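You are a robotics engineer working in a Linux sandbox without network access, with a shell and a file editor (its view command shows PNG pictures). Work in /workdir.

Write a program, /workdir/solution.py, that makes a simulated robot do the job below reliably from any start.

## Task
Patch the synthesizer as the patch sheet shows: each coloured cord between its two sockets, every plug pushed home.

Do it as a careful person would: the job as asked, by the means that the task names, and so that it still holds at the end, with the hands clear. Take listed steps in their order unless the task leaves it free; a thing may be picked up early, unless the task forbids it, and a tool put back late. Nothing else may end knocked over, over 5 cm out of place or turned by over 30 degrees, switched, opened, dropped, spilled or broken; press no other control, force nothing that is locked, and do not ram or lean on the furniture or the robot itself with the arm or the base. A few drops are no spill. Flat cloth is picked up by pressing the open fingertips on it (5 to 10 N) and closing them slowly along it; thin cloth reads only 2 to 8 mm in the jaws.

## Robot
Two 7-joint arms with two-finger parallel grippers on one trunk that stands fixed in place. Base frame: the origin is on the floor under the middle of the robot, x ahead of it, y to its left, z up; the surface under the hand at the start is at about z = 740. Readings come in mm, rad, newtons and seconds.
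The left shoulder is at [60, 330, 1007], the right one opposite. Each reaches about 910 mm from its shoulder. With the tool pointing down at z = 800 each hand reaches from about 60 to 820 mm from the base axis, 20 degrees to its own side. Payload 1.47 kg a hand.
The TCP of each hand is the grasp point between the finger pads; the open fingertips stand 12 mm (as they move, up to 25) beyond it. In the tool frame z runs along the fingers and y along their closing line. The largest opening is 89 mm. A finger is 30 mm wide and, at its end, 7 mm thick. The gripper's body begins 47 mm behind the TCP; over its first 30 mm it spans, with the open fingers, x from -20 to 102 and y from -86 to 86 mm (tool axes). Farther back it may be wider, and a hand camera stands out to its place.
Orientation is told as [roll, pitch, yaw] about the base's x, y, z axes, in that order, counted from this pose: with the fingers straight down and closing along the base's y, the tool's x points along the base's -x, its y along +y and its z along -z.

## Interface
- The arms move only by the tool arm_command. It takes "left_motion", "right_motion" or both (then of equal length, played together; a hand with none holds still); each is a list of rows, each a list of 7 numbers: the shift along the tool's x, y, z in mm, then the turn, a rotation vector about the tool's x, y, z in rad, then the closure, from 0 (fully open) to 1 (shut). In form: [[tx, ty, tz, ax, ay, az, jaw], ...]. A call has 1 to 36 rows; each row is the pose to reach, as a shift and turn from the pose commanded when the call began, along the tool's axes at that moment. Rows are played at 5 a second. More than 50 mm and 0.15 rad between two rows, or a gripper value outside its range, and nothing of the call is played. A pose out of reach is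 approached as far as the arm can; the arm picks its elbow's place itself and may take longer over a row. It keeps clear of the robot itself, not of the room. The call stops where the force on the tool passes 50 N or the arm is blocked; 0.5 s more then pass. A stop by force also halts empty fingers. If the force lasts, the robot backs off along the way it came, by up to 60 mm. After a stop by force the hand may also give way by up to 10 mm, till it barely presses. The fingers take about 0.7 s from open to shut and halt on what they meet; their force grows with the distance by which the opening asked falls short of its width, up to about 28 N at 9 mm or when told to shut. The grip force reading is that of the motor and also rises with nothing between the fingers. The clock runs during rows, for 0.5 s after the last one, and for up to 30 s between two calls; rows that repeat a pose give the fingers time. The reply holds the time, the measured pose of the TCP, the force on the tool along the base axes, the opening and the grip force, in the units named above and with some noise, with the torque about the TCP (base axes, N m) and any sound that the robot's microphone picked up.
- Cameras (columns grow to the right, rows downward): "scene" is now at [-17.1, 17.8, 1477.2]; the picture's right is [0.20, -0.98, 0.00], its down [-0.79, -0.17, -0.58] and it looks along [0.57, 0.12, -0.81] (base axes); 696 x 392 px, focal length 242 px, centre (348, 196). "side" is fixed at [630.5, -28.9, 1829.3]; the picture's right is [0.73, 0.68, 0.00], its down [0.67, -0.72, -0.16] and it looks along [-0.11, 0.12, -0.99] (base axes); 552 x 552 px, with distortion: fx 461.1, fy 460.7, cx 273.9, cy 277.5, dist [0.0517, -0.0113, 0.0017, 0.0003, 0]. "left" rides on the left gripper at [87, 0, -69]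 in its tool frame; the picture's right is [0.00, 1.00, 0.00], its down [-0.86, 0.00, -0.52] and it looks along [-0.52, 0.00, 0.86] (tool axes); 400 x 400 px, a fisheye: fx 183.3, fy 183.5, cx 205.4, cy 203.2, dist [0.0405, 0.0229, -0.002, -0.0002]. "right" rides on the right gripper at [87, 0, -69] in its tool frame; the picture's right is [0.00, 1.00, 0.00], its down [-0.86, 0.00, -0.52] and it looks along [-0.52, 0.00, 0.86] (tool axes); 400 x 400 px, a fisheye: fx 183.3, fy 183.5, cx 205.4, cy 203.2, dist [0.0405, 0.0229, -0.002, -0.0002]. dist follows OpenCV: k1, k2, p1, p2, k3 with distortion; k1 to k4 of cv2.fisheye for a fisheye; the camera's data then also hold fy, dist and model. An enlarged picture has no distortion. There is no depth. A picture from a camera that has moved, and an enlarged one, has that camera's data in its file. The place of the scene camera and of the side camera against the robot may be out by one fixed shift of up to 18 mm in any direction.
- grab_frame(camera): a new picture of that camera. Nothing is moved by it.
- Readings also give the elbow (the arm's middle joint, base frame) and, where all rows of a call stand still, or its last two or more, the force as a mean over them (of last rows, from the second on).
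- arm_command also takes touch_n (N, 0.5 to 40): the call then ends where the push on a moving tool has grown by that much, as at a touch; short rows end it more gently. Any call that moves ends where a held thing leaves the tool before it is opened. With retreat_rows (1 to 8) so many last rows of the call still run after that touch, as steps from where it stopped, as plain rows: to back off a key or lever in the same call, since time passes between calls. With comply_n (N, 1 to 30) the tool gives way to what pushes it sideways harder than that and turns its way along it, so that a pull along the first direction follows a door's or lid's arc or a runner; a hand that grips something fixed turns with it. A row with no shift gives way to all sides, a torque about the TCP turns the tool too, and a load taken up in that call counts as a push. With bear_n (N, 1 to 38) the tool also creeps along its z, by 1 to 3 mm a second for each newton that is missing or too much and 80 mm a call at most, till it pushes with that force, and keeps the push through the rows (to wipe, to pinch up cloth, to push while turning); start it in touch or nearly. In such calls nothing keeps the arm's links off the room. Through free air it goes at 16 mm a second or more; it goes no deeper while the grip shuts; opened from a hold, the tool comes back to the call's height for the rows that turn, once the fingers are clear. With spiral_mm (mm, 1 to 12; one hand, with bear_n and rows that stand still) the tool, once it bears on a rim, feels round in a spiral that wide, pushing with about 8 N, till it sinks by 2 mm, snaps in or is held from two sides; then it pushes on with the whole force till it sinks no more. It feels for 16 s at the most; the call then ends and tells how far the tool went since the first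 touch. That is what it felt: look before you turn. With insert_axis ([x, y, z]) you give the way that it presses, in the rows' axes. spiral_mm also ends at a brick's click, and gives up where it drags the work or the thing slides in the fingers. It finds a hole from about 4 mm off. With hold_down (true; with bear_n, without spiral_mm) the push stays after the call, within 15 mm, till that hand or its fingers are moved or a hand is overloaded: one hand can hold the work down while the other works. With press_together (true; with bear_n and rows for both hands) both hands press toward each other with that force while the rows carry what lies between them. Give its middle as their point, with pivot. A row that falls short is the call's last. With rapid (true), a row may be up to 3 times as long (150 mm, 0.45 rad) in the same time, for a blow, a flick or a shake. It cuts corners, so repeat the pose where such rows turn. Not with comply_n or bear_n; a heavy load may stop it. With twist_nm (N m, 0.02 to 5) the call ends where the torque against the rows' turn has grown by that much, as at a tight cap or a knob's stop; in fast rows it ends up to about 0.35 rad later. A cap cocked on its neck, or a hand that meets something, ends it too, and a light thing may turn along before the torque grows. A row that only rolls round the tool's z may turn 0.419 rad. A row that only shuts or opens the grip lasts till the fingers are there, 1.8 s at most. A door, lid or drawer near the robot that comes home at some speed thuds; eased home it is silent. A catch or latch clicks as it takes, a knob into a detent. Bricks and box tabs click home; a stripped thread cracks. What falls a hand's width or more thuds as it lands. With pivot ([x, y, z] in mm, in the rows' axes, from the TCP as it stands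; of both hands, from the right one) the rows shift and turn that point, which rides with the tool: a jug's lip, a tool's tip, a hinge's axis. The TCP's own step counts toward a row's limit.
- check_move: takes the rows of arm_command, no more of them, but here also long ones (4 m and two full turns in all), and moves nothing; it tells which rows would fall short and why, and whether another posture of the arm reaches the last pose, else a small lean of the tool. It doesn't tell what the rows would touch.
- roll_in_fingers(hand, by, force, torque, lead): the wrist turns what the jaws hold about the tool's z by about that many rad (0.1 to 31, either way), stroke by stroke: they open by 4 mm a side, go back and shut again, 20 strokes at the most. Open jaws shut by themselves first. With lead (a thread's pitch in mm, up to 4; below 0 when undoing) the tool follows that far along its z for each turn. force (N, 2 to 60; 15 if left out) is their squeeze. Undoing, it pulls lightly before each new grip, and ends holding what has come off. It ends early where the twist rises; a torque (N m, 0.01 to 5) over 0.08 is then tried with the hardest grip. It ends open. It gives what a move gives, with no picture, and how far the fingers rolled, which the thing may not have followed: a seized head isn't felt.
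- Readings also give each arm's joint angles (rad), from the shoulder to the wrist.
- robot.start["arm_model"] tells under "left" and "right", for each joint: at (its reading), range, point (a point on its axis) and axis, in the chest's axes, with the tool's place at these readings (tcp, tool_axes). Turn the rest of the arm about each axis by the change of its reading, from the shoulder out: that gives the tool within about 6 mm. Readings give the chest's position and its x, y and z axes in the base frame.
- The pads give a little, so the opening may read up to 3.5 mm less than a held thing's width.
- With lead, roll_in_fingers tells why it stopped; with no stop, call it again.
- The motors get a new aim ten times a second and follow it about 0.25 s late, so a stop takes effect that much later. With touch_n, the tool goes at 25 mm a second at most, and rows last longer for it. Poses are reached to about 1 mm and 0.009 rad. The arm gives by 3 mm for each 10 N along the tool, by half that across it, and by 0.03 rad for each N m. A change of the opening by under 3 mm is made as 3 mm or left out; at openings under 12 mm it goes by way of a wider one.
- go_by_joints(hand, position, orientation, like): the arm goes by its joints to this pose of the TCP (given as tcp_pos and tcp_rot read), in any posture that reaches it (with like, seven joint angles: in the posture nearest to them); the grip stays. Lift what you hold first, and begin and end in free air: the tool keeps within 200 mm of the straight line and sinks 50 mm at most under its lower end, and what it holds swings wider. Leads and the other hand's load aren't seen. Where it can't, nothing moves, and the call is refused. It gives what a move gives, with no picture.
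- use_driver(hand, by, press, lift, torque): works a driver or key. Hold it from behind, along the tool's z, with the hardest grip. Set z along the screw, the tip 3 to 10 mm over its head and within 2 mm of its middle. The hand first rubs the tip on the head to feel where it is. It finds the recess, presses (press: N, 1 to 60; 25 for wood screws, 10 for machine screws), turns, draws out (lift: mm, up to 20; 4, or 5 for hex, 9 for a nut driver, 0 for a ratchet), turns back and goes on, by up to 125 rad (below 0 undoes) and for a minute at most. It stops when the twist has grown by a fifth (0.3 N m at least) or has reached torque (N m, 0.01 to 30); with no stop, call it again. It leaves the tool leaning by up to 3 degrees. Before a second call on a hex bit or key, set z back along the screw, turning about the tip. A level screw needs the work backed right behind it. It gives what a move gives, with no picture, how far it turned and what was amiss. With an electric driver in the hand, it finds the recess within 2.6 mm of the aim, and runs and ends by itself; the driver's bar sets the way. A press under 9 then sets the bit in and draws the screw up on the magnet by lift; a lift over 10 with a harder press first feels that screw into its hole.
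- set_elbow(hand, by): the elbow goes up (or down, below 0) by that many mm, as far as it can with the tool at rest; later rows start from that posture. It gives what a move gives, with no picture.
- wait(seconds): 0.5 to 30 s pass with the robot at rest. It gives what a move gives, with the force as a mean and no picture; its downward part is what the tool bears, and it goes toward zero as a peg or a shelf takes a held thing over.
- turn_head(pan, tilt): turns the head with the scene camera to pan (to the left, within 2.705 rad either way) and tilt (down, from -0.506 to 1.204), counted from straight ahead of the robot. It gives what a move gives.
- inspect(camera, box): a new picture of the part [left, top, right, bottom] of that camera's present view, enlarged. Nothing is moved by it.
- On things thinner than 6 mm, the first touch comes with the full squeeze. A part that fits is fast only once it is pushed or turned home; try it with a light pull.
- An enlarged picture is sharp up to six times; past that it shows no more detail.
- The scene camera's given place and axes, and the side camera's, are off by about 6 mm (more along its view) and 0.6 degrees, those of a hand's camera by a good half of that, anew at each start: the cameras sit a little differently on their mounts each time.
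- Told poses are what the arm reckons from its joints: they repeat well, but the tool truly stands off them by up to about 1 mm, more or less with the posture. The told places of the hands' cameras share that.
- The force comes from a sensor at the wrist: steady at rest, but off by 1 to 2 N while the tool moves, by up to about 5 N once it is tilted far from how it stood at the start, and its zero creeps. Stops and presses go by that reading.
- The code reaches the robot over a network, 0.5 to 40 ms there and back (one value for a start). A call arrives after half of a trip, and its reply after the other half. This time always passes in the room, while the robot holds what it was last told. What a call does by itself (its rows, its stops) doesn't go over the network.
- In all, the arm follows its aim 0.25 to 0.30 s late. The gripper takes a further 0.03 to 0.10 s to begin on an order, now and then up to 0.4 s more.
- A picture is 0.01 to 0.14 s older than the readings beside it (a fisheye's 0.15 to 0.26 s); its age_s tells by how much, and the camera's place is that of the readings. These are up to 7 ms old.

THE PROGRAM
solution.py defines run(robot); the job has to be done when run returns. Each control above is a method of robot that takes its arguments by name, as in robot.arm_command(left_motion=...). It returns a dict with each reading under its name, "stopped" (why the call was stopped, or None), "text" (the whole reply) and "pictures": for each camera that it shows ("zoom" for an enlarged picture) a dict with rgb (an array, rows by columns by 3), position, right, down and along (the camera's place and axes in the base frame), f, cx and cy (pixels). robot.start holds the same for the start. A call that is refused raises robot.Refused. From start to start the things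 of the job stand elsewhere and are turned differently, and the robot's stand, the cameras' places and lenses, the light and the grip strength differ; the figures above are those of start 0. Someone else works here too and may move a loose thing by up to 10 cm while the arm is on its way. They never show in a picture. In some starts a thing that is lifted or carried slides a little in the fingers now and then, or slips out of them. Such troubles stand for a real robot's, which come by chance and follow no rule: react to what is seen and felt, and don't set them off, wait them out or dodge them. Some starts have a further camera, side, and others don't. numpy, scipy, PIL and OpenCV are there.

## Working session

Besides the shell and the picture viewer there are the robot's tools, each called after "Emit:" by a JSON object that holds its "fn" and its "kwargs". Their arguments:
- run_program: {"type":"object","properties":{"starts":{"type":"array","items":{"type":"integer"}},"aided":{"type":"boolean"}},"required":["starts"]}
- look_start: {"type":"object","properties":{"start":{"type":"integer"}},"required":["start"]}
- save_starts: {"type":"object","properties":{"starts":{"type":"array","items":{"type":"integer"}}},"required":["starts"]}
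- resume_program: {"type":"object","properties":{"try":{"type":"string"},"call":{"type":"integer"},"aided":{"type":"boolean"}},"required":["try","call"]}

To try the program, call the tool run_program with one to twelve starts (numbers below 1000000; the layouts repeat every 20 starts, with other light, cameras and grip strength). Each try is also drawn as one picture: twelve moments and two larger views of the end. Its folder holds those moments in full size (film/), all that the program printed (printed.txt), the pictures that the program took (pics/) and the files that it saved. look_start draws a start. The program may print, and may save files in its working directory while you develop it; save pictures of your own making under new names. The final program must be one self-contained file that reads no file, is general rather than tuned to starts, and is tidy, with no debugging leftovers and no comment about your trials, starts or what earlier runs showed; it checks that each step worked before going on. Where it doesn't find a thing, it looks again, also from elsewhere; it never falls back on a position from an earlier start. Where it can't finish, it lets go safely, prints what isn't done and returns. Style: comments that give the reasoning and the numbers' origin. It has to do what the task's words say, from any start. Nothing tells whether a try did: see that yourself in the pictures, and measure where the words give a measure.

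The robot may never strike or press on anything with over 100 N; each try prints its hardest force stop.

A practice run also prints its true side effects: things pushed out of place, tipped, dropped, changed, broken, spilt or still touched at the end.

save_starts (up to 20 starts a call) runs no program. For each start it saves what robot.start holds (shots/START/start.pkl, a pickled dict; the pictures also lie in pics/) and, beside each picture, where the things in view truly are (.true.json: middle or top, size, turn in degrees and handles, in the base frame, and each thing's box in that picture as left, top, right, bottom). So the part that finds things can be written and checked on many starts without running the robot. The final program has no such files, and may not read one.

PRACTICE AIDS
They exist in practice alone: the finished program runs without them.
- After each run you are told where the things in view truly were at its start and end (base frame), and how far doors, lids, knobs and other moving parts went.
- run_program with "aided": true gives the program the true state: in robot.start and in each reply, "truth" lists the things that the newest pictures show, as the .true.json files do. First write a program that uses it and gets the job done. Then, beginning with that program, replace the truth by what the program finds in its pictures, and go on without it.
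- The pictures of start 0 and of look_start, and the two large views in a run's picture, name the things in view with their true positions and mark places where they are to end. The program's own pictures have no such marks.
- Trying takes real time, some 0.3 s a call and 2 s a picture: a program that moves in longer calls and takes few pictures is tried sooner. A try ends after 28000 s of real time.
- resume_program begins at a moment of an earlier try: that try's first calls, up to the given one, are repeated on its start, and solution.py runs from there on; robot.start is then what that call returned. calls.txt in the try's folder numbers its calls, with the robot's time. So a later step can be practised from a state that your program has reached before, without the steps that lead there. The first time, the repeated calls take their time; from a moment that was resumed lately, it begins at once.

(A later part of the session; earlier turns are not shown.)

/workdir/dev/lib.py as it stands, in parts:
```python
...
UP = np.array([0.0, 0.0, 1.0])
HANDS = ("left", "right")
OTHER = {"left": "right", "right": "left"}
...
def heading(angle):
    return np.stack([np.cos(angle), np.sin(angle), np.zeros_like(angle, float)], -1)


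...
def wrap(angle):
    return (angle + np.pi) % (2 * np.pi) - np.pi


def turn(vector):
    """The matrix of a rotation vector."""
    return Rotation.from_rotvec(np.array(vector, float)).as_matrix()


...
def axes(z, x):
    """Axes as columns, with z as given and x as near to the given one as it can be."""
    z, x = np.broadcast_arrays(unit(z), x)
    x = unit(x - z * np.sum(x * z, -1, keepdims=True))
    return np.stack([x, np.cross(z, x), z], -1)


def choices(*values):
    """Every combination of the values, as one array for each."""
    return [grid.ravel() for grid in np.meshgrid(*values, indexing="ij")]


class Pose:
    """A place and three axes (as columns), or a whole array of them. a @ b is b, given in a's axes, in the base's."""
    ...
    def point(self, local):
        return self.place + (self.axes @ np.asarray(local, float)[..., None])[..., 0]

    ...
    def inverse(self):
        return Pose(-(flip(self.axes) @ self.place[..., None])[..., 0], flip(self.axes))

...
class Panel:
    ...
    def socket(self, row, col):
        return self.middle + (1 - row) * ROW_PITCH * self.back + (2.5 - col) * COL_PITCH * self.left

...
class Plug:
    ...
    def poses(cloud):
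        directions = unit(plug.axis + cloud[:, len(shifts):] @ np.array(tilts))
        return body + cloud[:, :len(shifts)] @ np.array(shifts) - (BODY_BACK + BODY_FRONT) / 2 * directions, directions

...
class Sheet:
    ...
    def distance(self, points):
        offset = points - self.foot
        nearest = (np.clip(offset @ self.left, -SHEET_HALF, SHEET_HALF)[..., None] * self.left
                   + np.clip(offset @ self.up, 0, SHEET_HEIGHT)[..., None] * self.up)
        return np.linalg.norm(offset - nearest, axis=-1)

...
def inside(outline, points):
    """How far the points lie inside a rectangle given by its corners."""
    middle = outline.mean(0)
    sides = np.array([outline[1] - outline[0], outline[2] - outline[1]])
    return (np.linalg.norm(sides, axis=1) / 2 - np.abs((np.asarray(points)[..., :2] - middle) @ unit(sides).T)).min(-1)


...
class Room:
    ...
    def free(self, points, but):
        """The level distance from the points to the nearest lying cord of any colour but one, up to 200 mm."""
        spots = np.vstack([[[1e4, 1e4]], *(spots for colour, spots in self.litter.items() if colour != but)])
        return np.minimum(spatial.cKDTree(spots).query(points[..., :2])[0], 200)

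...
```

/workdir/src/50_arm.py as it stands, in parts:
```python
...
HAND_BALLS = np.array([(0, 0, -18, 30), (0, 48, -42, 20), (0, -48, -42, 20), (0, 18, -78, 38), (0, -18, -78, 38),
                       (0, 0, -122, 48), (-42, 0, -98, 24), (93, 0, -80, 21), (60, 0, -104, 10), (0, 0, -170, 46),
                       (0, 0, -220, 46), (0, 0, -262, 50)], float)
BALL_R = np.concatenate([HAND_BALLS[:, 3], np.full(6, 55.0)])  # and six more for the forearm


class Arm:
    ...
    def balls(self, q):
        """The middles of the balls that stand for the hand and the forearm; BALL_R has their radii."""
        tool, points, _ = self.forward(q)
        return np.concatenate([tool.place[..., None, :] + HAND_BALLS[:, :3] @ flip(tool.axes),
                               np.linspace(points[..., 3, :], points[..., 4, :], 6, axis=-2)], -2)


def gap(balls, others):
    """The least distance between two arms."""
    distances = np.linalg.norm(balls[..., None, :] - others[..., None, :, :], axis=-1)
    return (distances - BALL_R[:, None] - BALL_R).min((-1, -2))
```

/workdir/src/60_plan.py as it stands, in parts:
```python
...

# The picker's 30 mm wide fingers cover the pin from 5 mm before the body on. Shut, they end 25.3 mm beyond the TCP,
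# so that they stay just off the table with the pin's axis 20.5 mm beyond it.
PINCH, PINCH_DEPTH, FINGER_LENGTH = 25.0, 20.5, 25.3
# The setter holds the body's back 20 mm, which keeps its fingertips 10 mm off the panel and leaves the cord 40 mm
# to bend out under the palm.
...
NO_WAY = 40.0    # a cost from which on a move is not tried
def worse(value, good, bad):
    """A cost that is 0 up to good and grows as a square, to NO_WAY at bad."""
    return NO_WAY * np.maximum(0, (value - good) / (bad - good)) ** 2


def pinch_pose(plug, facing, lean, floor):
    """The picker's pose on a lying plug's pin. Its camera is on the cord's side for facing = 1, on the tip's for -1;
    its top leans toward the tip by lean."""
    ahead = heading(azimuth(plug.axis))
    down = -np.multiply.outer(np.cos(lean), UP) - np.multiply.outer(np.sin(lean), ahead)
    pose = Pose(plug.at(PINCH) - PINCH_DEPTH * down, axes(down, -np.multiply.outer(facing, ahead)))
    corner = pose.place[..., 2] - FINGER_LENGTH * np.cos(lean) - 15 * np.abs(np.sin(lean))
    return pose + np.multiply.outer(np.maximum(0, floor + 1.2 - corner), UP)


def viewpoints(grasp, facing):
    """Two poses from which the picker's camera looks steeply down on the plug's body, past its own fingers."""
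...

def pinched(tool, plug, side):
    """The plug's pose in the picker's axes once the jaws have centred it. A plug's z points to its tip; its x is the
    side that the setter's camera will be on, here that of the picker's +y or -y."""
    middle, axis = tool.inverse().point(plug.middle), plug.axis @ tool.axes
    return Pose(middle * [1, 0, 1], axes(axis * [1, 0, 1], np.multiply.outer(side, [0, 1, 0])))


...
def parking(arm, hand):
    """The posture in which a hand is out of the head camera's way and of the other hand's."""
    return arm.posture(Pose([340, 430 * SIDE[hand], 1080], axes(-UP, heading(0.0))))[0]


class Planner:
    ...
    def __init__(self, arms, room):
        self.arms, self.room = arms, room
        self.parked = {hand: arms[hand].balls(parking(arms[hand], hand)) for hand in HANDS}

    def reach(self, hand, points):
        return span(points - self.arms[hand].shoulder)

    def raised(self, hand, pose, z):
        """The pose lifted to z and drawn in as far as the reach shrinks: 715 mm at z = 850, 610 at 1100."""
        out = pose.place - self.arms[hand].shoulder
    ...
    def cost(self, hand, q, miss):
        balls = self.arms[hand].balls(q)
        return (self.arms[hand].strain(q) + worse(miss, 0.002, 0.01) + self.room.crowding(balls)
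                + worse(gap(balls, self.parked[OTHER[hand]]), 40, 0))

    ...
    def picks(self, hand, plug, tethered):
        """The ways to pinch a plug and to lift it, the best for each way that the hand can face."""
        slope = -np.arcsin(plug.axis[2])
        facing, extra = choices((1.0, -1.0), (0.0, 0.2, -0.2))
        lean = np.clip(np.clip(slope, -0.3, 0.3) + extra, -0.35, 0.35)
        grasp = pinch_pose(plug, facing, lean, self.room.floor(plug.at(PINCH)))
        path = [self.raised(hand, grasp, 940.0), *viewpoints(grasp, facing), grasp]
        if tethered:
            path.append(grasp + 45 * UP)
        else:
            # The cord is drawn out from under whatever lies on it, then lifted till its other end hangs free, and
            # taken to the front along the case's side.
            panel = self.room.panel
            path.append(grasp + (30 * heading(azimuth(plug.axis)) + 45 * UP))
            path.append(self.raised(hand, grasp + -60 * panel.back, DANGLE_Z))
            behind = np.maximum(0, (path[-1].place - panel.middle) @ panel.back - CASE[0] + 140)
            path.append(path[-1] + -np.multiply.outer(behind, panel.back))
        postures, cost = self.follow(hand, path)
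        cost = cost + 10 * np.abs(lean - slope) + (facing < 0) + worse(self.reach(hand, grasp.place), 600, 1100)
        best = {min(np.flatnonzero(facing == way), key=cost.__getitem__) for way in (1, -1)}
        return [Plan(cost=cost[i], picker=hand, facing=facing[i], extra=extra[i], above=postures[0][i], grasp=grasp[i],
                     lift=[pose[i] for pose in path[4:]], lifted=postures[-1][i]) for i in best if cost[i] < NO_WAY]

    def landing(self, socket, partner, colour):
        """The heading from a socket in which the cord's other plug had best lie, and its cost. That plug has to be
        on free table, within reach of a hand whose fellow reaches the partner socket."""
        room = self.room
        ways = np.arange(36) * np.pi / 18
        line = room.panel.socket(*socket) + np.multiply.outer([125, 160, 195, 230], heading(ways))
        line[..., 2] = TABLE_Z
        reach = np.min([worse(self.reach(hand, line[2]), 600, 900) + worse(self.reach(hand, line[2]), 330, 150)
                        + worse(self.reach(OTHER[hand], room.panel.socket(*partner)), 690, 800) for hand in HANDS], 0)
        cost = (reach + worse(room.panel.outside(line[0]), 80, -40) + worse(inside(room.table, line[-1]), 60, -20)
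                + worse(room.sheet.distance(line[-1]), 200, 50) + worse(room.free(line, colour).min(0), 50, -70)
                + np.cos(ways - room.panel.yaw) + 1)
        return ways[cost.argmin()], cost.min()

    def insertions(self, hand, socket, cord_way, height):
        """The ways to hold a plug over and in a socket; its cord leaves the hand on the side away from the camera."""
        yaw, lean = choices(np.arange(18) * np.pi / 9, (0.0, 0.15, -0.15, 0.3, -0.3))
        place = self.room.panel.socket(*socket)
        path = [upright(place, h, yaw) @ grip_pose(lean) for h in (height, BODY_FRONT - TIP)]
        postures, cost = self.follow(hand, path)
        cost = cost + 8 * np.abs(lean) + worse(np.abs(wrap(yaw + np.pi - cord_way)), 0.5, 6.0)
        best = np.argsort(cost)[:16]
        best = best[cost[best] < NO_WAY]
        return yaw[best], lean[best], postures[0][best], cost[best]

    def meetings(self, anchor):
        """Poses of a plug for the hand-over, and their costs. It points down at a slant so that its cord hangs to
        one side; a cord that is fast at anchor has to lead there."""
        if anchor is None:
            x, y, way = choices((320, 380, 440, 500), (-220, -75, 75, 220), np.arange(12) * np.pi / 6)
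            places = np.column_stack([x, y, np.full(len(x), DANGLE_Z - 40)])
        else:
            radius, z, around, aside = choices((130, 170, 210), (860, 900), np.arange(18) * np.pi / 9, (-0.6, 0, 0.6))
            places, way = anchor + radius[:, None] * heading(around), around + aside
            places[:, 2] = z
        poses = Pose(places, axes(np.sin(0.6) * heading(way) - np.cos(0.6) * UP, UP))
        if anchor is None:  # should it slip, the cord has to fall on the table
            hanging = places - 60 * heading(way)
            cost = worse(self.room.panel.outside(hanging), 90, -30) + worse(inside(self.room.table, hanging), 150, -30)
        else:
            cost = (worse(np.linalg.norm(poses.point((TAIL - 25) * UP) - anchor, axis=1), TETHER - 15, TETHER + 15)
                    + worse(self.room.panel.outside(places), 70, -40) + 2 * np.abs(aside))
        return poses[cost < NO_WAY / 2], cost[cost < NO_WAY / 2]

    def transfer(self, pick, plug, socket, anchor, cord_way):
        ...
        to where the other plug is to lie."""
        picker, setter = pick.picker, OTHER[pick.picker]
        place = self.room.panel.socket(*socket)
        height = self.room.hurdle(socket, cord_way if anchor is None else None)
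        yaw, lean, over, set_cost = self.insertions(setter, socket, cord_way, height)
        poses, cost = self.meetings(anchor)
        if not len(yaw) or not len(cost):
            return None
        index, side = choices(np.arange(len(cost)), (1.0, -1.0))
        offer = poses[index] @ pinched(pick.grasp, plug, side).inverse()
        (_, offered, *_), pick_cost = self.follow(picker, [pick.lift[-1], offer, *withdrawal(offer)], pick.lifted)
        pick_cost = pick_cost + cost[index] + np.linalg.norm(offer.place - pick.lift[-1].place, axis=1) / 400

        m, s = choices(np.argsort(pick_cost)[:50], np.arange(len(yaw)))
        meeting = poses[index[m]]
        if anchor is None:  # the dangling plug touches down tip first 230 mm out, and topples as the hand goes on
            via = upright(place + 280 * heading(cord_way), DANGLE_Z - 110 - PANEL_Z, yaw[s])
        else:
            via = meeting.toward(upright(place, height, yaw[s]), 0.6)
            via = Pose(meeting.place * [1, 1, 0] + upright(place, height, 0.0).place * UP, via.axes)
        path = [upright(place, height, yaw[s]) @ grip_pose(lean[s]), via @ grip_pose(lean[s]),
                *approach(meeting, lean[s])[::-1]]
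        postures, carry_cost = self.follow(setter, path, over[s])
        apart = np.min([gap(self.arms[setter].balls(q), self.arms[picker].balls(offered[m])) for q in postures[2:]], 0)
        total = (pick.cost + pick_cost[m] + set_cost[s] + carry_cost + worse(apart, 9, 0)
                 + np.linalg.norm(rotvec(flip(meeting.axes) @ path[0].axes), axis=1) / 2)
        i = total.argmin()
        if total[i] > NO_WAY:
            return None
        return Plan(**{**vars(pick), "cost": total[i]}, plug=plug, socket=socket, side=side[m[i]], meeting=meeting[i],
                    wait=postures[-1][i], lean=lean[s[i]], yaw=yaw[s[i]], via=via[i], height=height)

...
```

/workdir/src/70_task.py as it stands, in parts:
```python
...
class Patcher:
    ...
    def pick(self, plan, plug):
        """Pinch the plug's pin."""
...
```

Emit:
{"fn": "resume_program", "kwargs": {"try": "016_start2", "call": 53}}

```text
start 2: the program ran to its end; ended at 194 s after 79 calls; force stops 0; side effects: pat white lead b is still touched; picture: runs/020_start2/film.png
truly, at the start (base frame, mm): white patch cord middle [661.0, -129.0, 743.0]; white patch plug middle [557.0, -138.0, 747.0], turned -74.0 degrees; white patch plug middle [568.0, -176.0, 747.0], turned -74.0 degrees; red patch cord middle [568.0, 324.0, 743.0]; red patch plug middle [464.0, 312.0, 747.0], turned -72.0 degrees; red patch plug middle [476.0, 274.0, 747.0], turned -72.0 degrees; yellow patch cord middle [633.0, -399.0, 743.0]; yellow patch plug middle [561.0, -324.0, 747.0], turned -125.0 degrees; yellow patch plug middle [538.0, -356.0, 747.0], turned -125.0 degrees; blue patch cord middle [793.0, 263.0, 743.0]; blue patch plug middle [703.0, 274.0, 747.0], turned -89.0 degrees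; blue patch plug middle [704.0, 234.0, 747.0], turned -89.0 degrees; green patch cord middle [734.0, 516.0, 743.0]; green patch plug middle [633.0, 543.0, 747.0], turned -94.0 degrees; green patch plug middle [630.0, 504.0, 747.0], turned -94.0 degrees; orange patch cord middle [682.0, -257.0, 743.0]
truly, at the end (base frame, mm): white patch cord middle [624.0, 232.0, 798.0]; white patch plug middle [633.0, 376.0, 747.0], turned 172.0 degrees; white patch plug middle [602.0, 162.0, 825.0], turned 56.0 degrees; red patch cord middle [567.0, 324.0, 743.0]; red patch plug middle [464.0, 312.0, 747.0], turned -72.0 degrees; red patch plug middle [476.0, 274.0, 747.0], turned -72.0 degrees; yellow patch cord middle [633.0, -399.0, 743.0]; yellow patch plug middle [561.0, -324.0, 747.0], turned -125.0 degrees; yellow patch plug middle [538.0, -356.0, 747.0], turned -125.0 degrees; blue patch cord middle [793.0, 263.0, 743.0]; blue patch plug middle [703.0, 274.0, 747.0], turned -89.0 degrees; blue patch plug middle [704.0, 234.0, 747.0], turned -89.0 degrees; green patch cord middle [734.0, 516.0, 743.0]; green patch plug middle [633.0, 543.0, 747.0], turned -94.0 degrees; green patch plug middle [630.0, 504.0, 747.0], turned -94.0 degrees; orange patch cord middle [682.0, -257.0, 743.0]
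touch 5.0 [0.2 0.8] | 7.4 [0.3 0.5] [ 0.  0. -0.]
centre [-0.58296391 -0.0120097   0.00297493] [[-0.5, -0.87, 0.01], [-0.87, 0.5, 0.0], [-0.0, -0.0, -1.0]]
1.5 [-0.7 -1.3] touch 0.7 [0.1 0.1] | 4.2 [0.4 0.5] [1. 3. 0.] | 7.2 [0.5 0.7] [1. 1. 0.]
1.5 [-1.3  0.7] touch 1.8 [ 0.6 -0.3] | 5.0 [ 0.9 -0.2] [ 1. -1. 0.] | 7.5 [ 1. -0.7] [ 0. -0. -0.]
1.5 [0.7 1.3] touch 0.9 [-0.3 -0.2] | 3.5 [-0.5 -0.7] [ 0. -2. -0.] | 7.0 [-0.3 -0.6] [-0. -0. -0.]
1.5 [ 1.3 -0.7] touch 0.6 [-0. 0.2] | 0.5 [0.2 0.1] [-2. 1. 5.] | 4.3 [-1. 1.] [-0. 0. -0.] | 8.1 [-0.9 1. ] [ 0. -0. -0.]
2.2 [-1.1 -1.9] touch 0.5 [1. 0.9] | 3.4 [1.1 1.6] [2. 2. 1.] | 6.3 [1.2 1.5] [ 1. 1. -0.]
2.2 [-1.9  1.1] touch 1.6 [ 0.8 -1.1] | 3.7 [ 1. -0.9] [ 2. -1. 0.] | 7.6 [ 1.1 -0.9] [ 2. -1. 0.]
2.2 [1.1 1.9] touch 1.0 [-0.4 -0.7] | 0.4 [ 0.4 -1.1] [-2. -0. 4.] | 5.5 [-0.7 -1.3] [ 0. -2. -0.] | 8.3 [-0.8 -1.3] [ 0. -1. 0.]
2.2 [ 1.9 -1.1] touch 0.0 [-0.1 -0. ] | -0.1 [-0. -0.2] [-2. 1. 5.] | 0.9 [-0.8 0.7] [-1. 1. 6.] | 5.5 [-1.7 1. ] [-0. 0. -0.] | 8.3 [-1.5 1. ] [ 0. -0. -0.]
3.0 [-1.5 -2.6] touch -0.3 [0.7 0.3] | 0.5 [1.3 0.9] [-1. 1. 4.] | 4.9 [1. 1.9] [2. 2. 0.] | 7.7 [1.3 1.8] [1. 2. 0.]
3.0 [-2.6  1.5] touch 0.3 [ 0.6 -0.3] | 0.7 [ 1. -0.6] [ 1. -1. 4.] | 5.7 [ 1.6 -1.4] [ 3. -2. -0.] | 8.4 [ 2.1 -1.4] [ 2. -1. 0.]
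3.0 [1.5 2.6] touch -0.2 [-0.6 -1.1] | -0.3 [-0.7 -0.8] [-2. -1. 4.] | -0.3 [-0.4 -1. ] [-4. 1. 8.] | 1.1 [-1.7 -1.6] [-0. -1. 4.] | 5.7 [-2. -2.1] [ 2. -2. 0.] | 8.9 [-1.7 -2.6] [ 1. -1. 1.]
3.0 [ 2.6 -1.5] touch -0.7 [-0.5 -0.1] | -0.7 [-0.4 -0.1] [-2. 1. 5.] | -0.7 [-0.2 -0.2] [-3. 1. 7.] | -0.7 [-0.7 -0. ] [0. 0. 6.] | -0.7 [-0.4 -0. ] [-2. 0. 8.] | -0.7 [-0.7 -0. ] [-0. 0. 8.]
```

```bash
cd /workdir && cp -r src dev/src_016 && python3 - <<'E'
import re
def sub(path, old, new, count=1):
    s=open(path).read()
    assert old in s, (path, old)
    open(path,'w').write(s.replace(old,new,count))

# ---- arm: upper arm, margins
sub('src/50_arm.py','''BALL_R = np.concatenate([HAND_BALLS[:, 3], np.full(6, 55.0)])  # and six more for the forearm
''','''BALL_R = np.concatenate([HAND_BALLS[:, 3], np.full(9, 55.0)])  # and nine more for the forearm and the upper arm
# The robot lets its two hands come close, but stops well short of an arm, whose elbow it places itself.
WIDE_R = BALL_R + 35 * (BALL_R >= 50)
''')
sub('src/50_arm.py','''stand for the hand and the forearm;''','''stand for the hand and the arm;''')
sub('src/50_arm.py','''                               np.linspace(points[..., 3, :], points[..., 4, :], 6, axis=-2)], -2)''',
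'''                               np.linspace(points[..., 3, :], points[..., 4, :], 6, axis=-2),
                               np.linspace(points[..., 1, :], points[..., 2, :], 3, axis=-2)], -2)''')
sub('src/50_arm.py','''    return (distances - BALL_R[:, None] - BALL_R).min((-1, -2))''','''    return (distances - np.maximum(WIDE_R[:, None] + BALL_R, BALL_R[:, None] + WIDE_R)).min((-1, -2))''')

# ---- planner
p='src/60_plan.py'
sub(p,'''# The picker's 30 mm wide fingers cover the pin from 5 mm before the body on. Shut, they end 25.3 mm beyond the TCP,
# so that they stay just off the table with the pin's axis 20.5 mm beyond it.
PINCH, PINCH_DEPTH, FINGER_LENGTH = 25.0, 20.5, 25.3
''','''# The picker's 30 mm wide fingers cover the pin from 5 mm before the body on. Shut, they end 25.3 mm beyond the TCP.
# Their ends are rounded and ride over a pin that they take too high, so they go 10 mm under its axis, or to the table.
PINCH, PINCH_DEPTH, FINGER_LENGTH = 25.0, 15.0, 25.3
''')
sub(p,'np.maximum(0, floor + 1.2 - corner), UP)\n\n\ndef viewpoints','np.maximum(0, floor - corner), UP)\n\n\ndef viewpoints')
sub(p,'''def pinched(tool, plug, side):
    """The plug's pose in the picker's axes once the jaws have centred it. A plug's z points to its tip; its x is the
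    side that the setter's camera will be on, here that of the picker's +y or -y."""
    middle, axis = tool.inverse().point(plug.middle), plug.axis @ tool.axes
    return Pose(middle * [1, 0, 1], axes(axis * [1, 0, 1], np.multiply.outer(side, [0, 1, 0])))
''','''def pinched(tool, plug, roll):
    """The plug's pose in the picker's axes once the jaws have centred it. A plug's z points to its tip; its x is the
    side that the setter's camera will be on, here so far round the plug from the picker's y."""
    middle, axis = tool.inverse().point(plug.middle), plug.axis @ tool.axes
    return Pose(middle * [1, 0, 1], axes(axis * [1, 0, 1], np.array([0, 1, 0])) @ turn(np.multiply.outer(roll, UP)))
''')
sub(p,'''        self.parked = {hand: arms[hand].balls(parking(arms[hand], hand)) for hand in HANDS}
''','''        self.parked = {hand: arms[hand].balls(parking(arms[hand], hand)) for hand in HANDS}
        self.random, self.whim = np.random.default_rng(0), 0.0

    def varied(self, cost):
        """The costs, shuffled a little for a step that has failed, so that it is not done the same way again."""
        return cost + self.whim * self.random.random(np.shape(cost))
''')
sub(p,'''                + worse(gap(balls, self.parked[OTHER[hand]]), 40, 0))''','''                + worse(gap(balls, self.parked[OTHER[hand]]), 20, -20))''')
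sub(p,'''        slope = -np.arcsin(plug.axis[2])
        facing, extra = choices((1.0, -1.0), (0.0, 0.2, -0.2))
        lean = np.clip(np.clip(slope, -0.3, 0.3) + extra, -0.35, 0.35)
''','''        # Upright fingers reach deepest; they lean only for a steep plug, or for the sake of the arm.
        slope = -np.arcsin(plug.axis[2])
        facing, extra = choices((1.0, -1.0), (0.0, 0.1, -0.1, 0.2, -0.2))
        lean = np.clip(slope - np.clip(slope, -0.22, 0.22) + extra, -0.35, 0.35)
''')
sub(p,'''        cost = cost + 10 * np.abs(lean - slope) + (facing < 0) + worse(self.reach(hand, grasp.place), 600, 1100)
''','''        cost = self.varied(cost + 10 * np.abs(extra) + 600 * np.maximum(0, extra) * np.clip(slope, 0, 0.2) + (facing < 0)
                           + worse(self.reach(hand, grasp.place), 600, 1100))
''')
sub(p,'facing=facing[i], extra=extra[i], above','facing=facing[i], above')
sub(p,'''worse(room.free(line, colour).min(0), 50, -70)
                + np.cos(ways - room.panel.yaw) + 1)
        return ways[cost.argmin()], cost.min()''','''worse(room.free(line[:2], colour).min(0), 30, -70)
                + worse(room.free(line[2:], colour).min(0), 60, -30) + np.cos(ways - room.panel.yaw) + 1)
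        cost = self.varied(cost)
        return ways[cost.argmin()], cost.min()''')
sub(p,'''line = room.panel.socket(*socket) + np.multiply.outer([125, 160, 195, 230], heading(ways))''','''line = room.panel.socket(*socket) + np.multiply.outer([125, 160, 195, 230, 260], heading(ways))''')
sub(p,'''worse(inside(room.table, line[-1]), 60, -20)
                + worse(room.sheet.distance(line[-1]), 200, 50)''','''worse(inside(room.table, line[3]), 60, -20)
                + worse(room.sheet.distance(line[3]), 200, 50)''')
sub(p,'''        cost = cost + 8 * np.abs(lean) + worse(np.abs(wrap(yaw + np.pi - cord_way)), 0.5, 6.0)''','''        cost = self.varied(cost + 8 * np.abs(lean) + worse(np.abs(wrap(yaw + np.pi - cord_way)), 0.5, 6.0))''')
sub(p,'''        return poses[cost < NO_WAY / 2], cost[cost < NO_WAY / 2]''','''        return poses[cost < NO_WAY / 2], self.varied(cost[cost < NO_WAY / 2])''')
sub(p,'''        index, side = choices(np.arange(len(cost)), (1.0, -1.0))
        offer = poses[index] @ pinched(pick.grasp, plug, side).inverse()''','''        # Crossed exactly, the setter's knuckle would graze the picker's camera; 0.45 rad to either side clears it.
        index, roll = choices(np.arange(len(cost)), (0.45, -0.45, np.pi + 0.45, np.pi - 0.45))
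        offer = poses[index] @ pinched(pick.grasp, plug, roll).inverse()''')
sub(p,'np.argsort(pick_cost)[:50]','np.argsort(pick_cost)[:70]')
sub(p,'worse(apart, 9, 0)','worse(apart, 10, -4)')
sub(p,'side=side[m[i]]','roll=roll[m[i]]')
E
grep -n "side" src/70_task.py | head -20; cat dev/t19.py | head -60
```

```text
50:        for behind, aside, half in ((260, 0, 330), (260, 0, 480), (260, 300, 330), (260, -300, 330), (450, 0, 400)):
51:            near = (panel.middle + behind * heading(0.0) + aside * heading(np.pi / 2)) * [1, 1, 0] + TABLE_Z * UP
58:        self.log("sheet", sheet.foot, sheet.yaw, behind, aside, half, self.patch)  # DBG
106:            clear = (inside(room.table, coarse) > 5) & ~room.panel.hides(view, coarse, 5) & ~room.sheet.hides(view, coarse, 15)
130:        """Cords on or beside a pin may get pinched with it."""
131:        beside = plug.at([12, 25, 38])[:, None] + np.multiply.outer([-14, 0, 14], np.cross(plug.axis, UP))
132:        return (np.mean(worse(self.room.free(beside, plug.colour), 12, -8)) + 4 * self.failures[plug.colour]
133:                + worse(self.room.panel.outside(plug.at(PINCH)), 80, -40) + 10 * max(0, 0.75 - plug.score))
203:        """The plan's plug as the picker's camera sees it from two sides."""
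215:        plug = min(near, key=lambda seen: np.linalg.norm(seen.at(-10) - plug.at(-10)) - 20 * cord_side(views[0], seen))
232:            raise Trouble(f"the fingers met something beside the {plug.colour} plug")
237:        self.load = hand, plug.colour, pinched(body.pose(hand), plug, plan.side if plan.socket else 1.0)
289:        for aside in (0, 1.6, -1.6, 3.2, -3.2, 4.8, -4.8):
290:            aim = place + aside * heading(plan.yaw)
292:            if not aside: body.look(hand, [place, place + 40 * UP], 14); self.log("aligned", body.force(hand), body.pose(hand).place - over(place, clear).place, np.degrees(plan.yaw), self.truth(colour, (body.pose(hand) @ held).place))  # DBG
294:            self.log("feel", aside, stopped, depth(), body.force(hand))  # DBG
353:            self.log("PLAN", plan.plug.colour, plan.socket, plan.picker, "c%.1f f%d" % (plan.cost, plan.facing), *((plan.meeting.place, np.degrees(azimuth(plan.meeting.z)), plan.side, plan.lean, np.degrees(wrap(plan.yaw)), plan.height) if plan.socket else ()))  # DBG
from u import *; from lib import *; import time,sys,os
S0=start(0); arms={h:Arm(S0['arm_model'][h],np.array(S0['chest position'])) for h in HANDS}
PATCH=dict(white=[(0,0),(0,1)],red=[(1,1),(0,2)],yellow=[(2,1),(0,4)],blue=[(2,2),(0,3)],green=[(2,3),(0,5)],orange=[(1,4),(1,5)],purple=[(1,0),(1,3)])
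def room_of(s):
    if os.path.exists(f'room{s}.pkl'): return pickle.load(open(f'room{s}.pkl','rb'))
    Z=zooms(survey(s)); P=find_panel(told(Z[2]),[630,-50],220,330); r=read_sheet(told(Z[3]),np.array([830,-30,740.]))
    sh=r[0] if r else Sheet([900,-120,740],0.); T=find_table(told(sorted(glob.glob(survey(s)+'00[1-9]_scene.png'))[0]),P)
    R=Room(P,sh,T); pickle.dump(R,open(f'room{s}.pkl','wb')); return R
def plugs_of(s):
    o=[]
    for x in truth(s):
        if 'plug' in x['name']:
            a=heading(np.radians(x['yaw']-90.)); o.append(Plug(x['name'].split()[0],x['centre'],a if a[0]<0 else -a))
    return o
def show(p,P): return 'None' if p is None else '%s c%.1f f%d x%.1f '%(p.picker[0],p.cost,p.facing,p.extra)+('H%s th%.0f s%d lean%.2f yaw%.0f'%(p.meeting.place.round(),np.degrees(azimuth(p.meeting.z)),p.side,p.lean,np.degrees(wrap(p.yaw))) if p.socket else 'lay %s'%p.lay[-1].place.round())
if __name__=='__main__':
  for s in map(int,sys.argv[1:]):
    R=room_of(s); P=Planner(arms,R); print('L',s,PAN[s])
    for pl in plugs_of(s)[::2]:
        t=time.time(); a,b=PATCH[pl.colour]; way,c=P.landing(a,b,pl.colour); o=[]
        for h in HANDS:
            if P.reach(h,pl.middle)>800: continue
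            for pk in P.picks(h,pl,False):
                p=P.transfer(pk,pl,a,None,way) if P.reach(OTHER[h],R.panel.socket(*a))<800 else None
                o.append(p); lp,lc=P.laying(h,pk.lift[-1],pk.lifted,pinched(pk.grasp,pl,1.),pl.colour,None,0); print("    lay",h,pk.facing,lc,lp[-1].place,lp[-1].z)
        o=[p for p in o if p]; best=min(o,key=lambda p:p.cost+20*(not p.socket)) if o else None
        p2=Plug(pl.colour,R.panel.socket(*a)*[1,1,0]+170*heading(way)+747*UP,heading(way)); R.plugged[a]=pl.colour; o=[]
        for h in HANDS:
            if P.reach(h,p2.middle)>800 or P.reach(OTHER[h],R.panel.socket(*b))>800: continue
            for pk in P.picks(h,p2,True): o.append(P.transfer(pk,p2,b,R.anchor(a),azimuth(R.panel.socket(*a)-R.panel.socket(*b))))
        o=[p for p in o if p]; b2=min(o,key=lambda p:p.cost) if o else None; R.plugged[b]=pl.colour
        print(' ',pl.colour[0],'way%.0f c%.1f |'%(np.degrees(way),c),show(best,P),'|',show(b2,P),'%.0fs'%(time.time()-t),flush=True)
```

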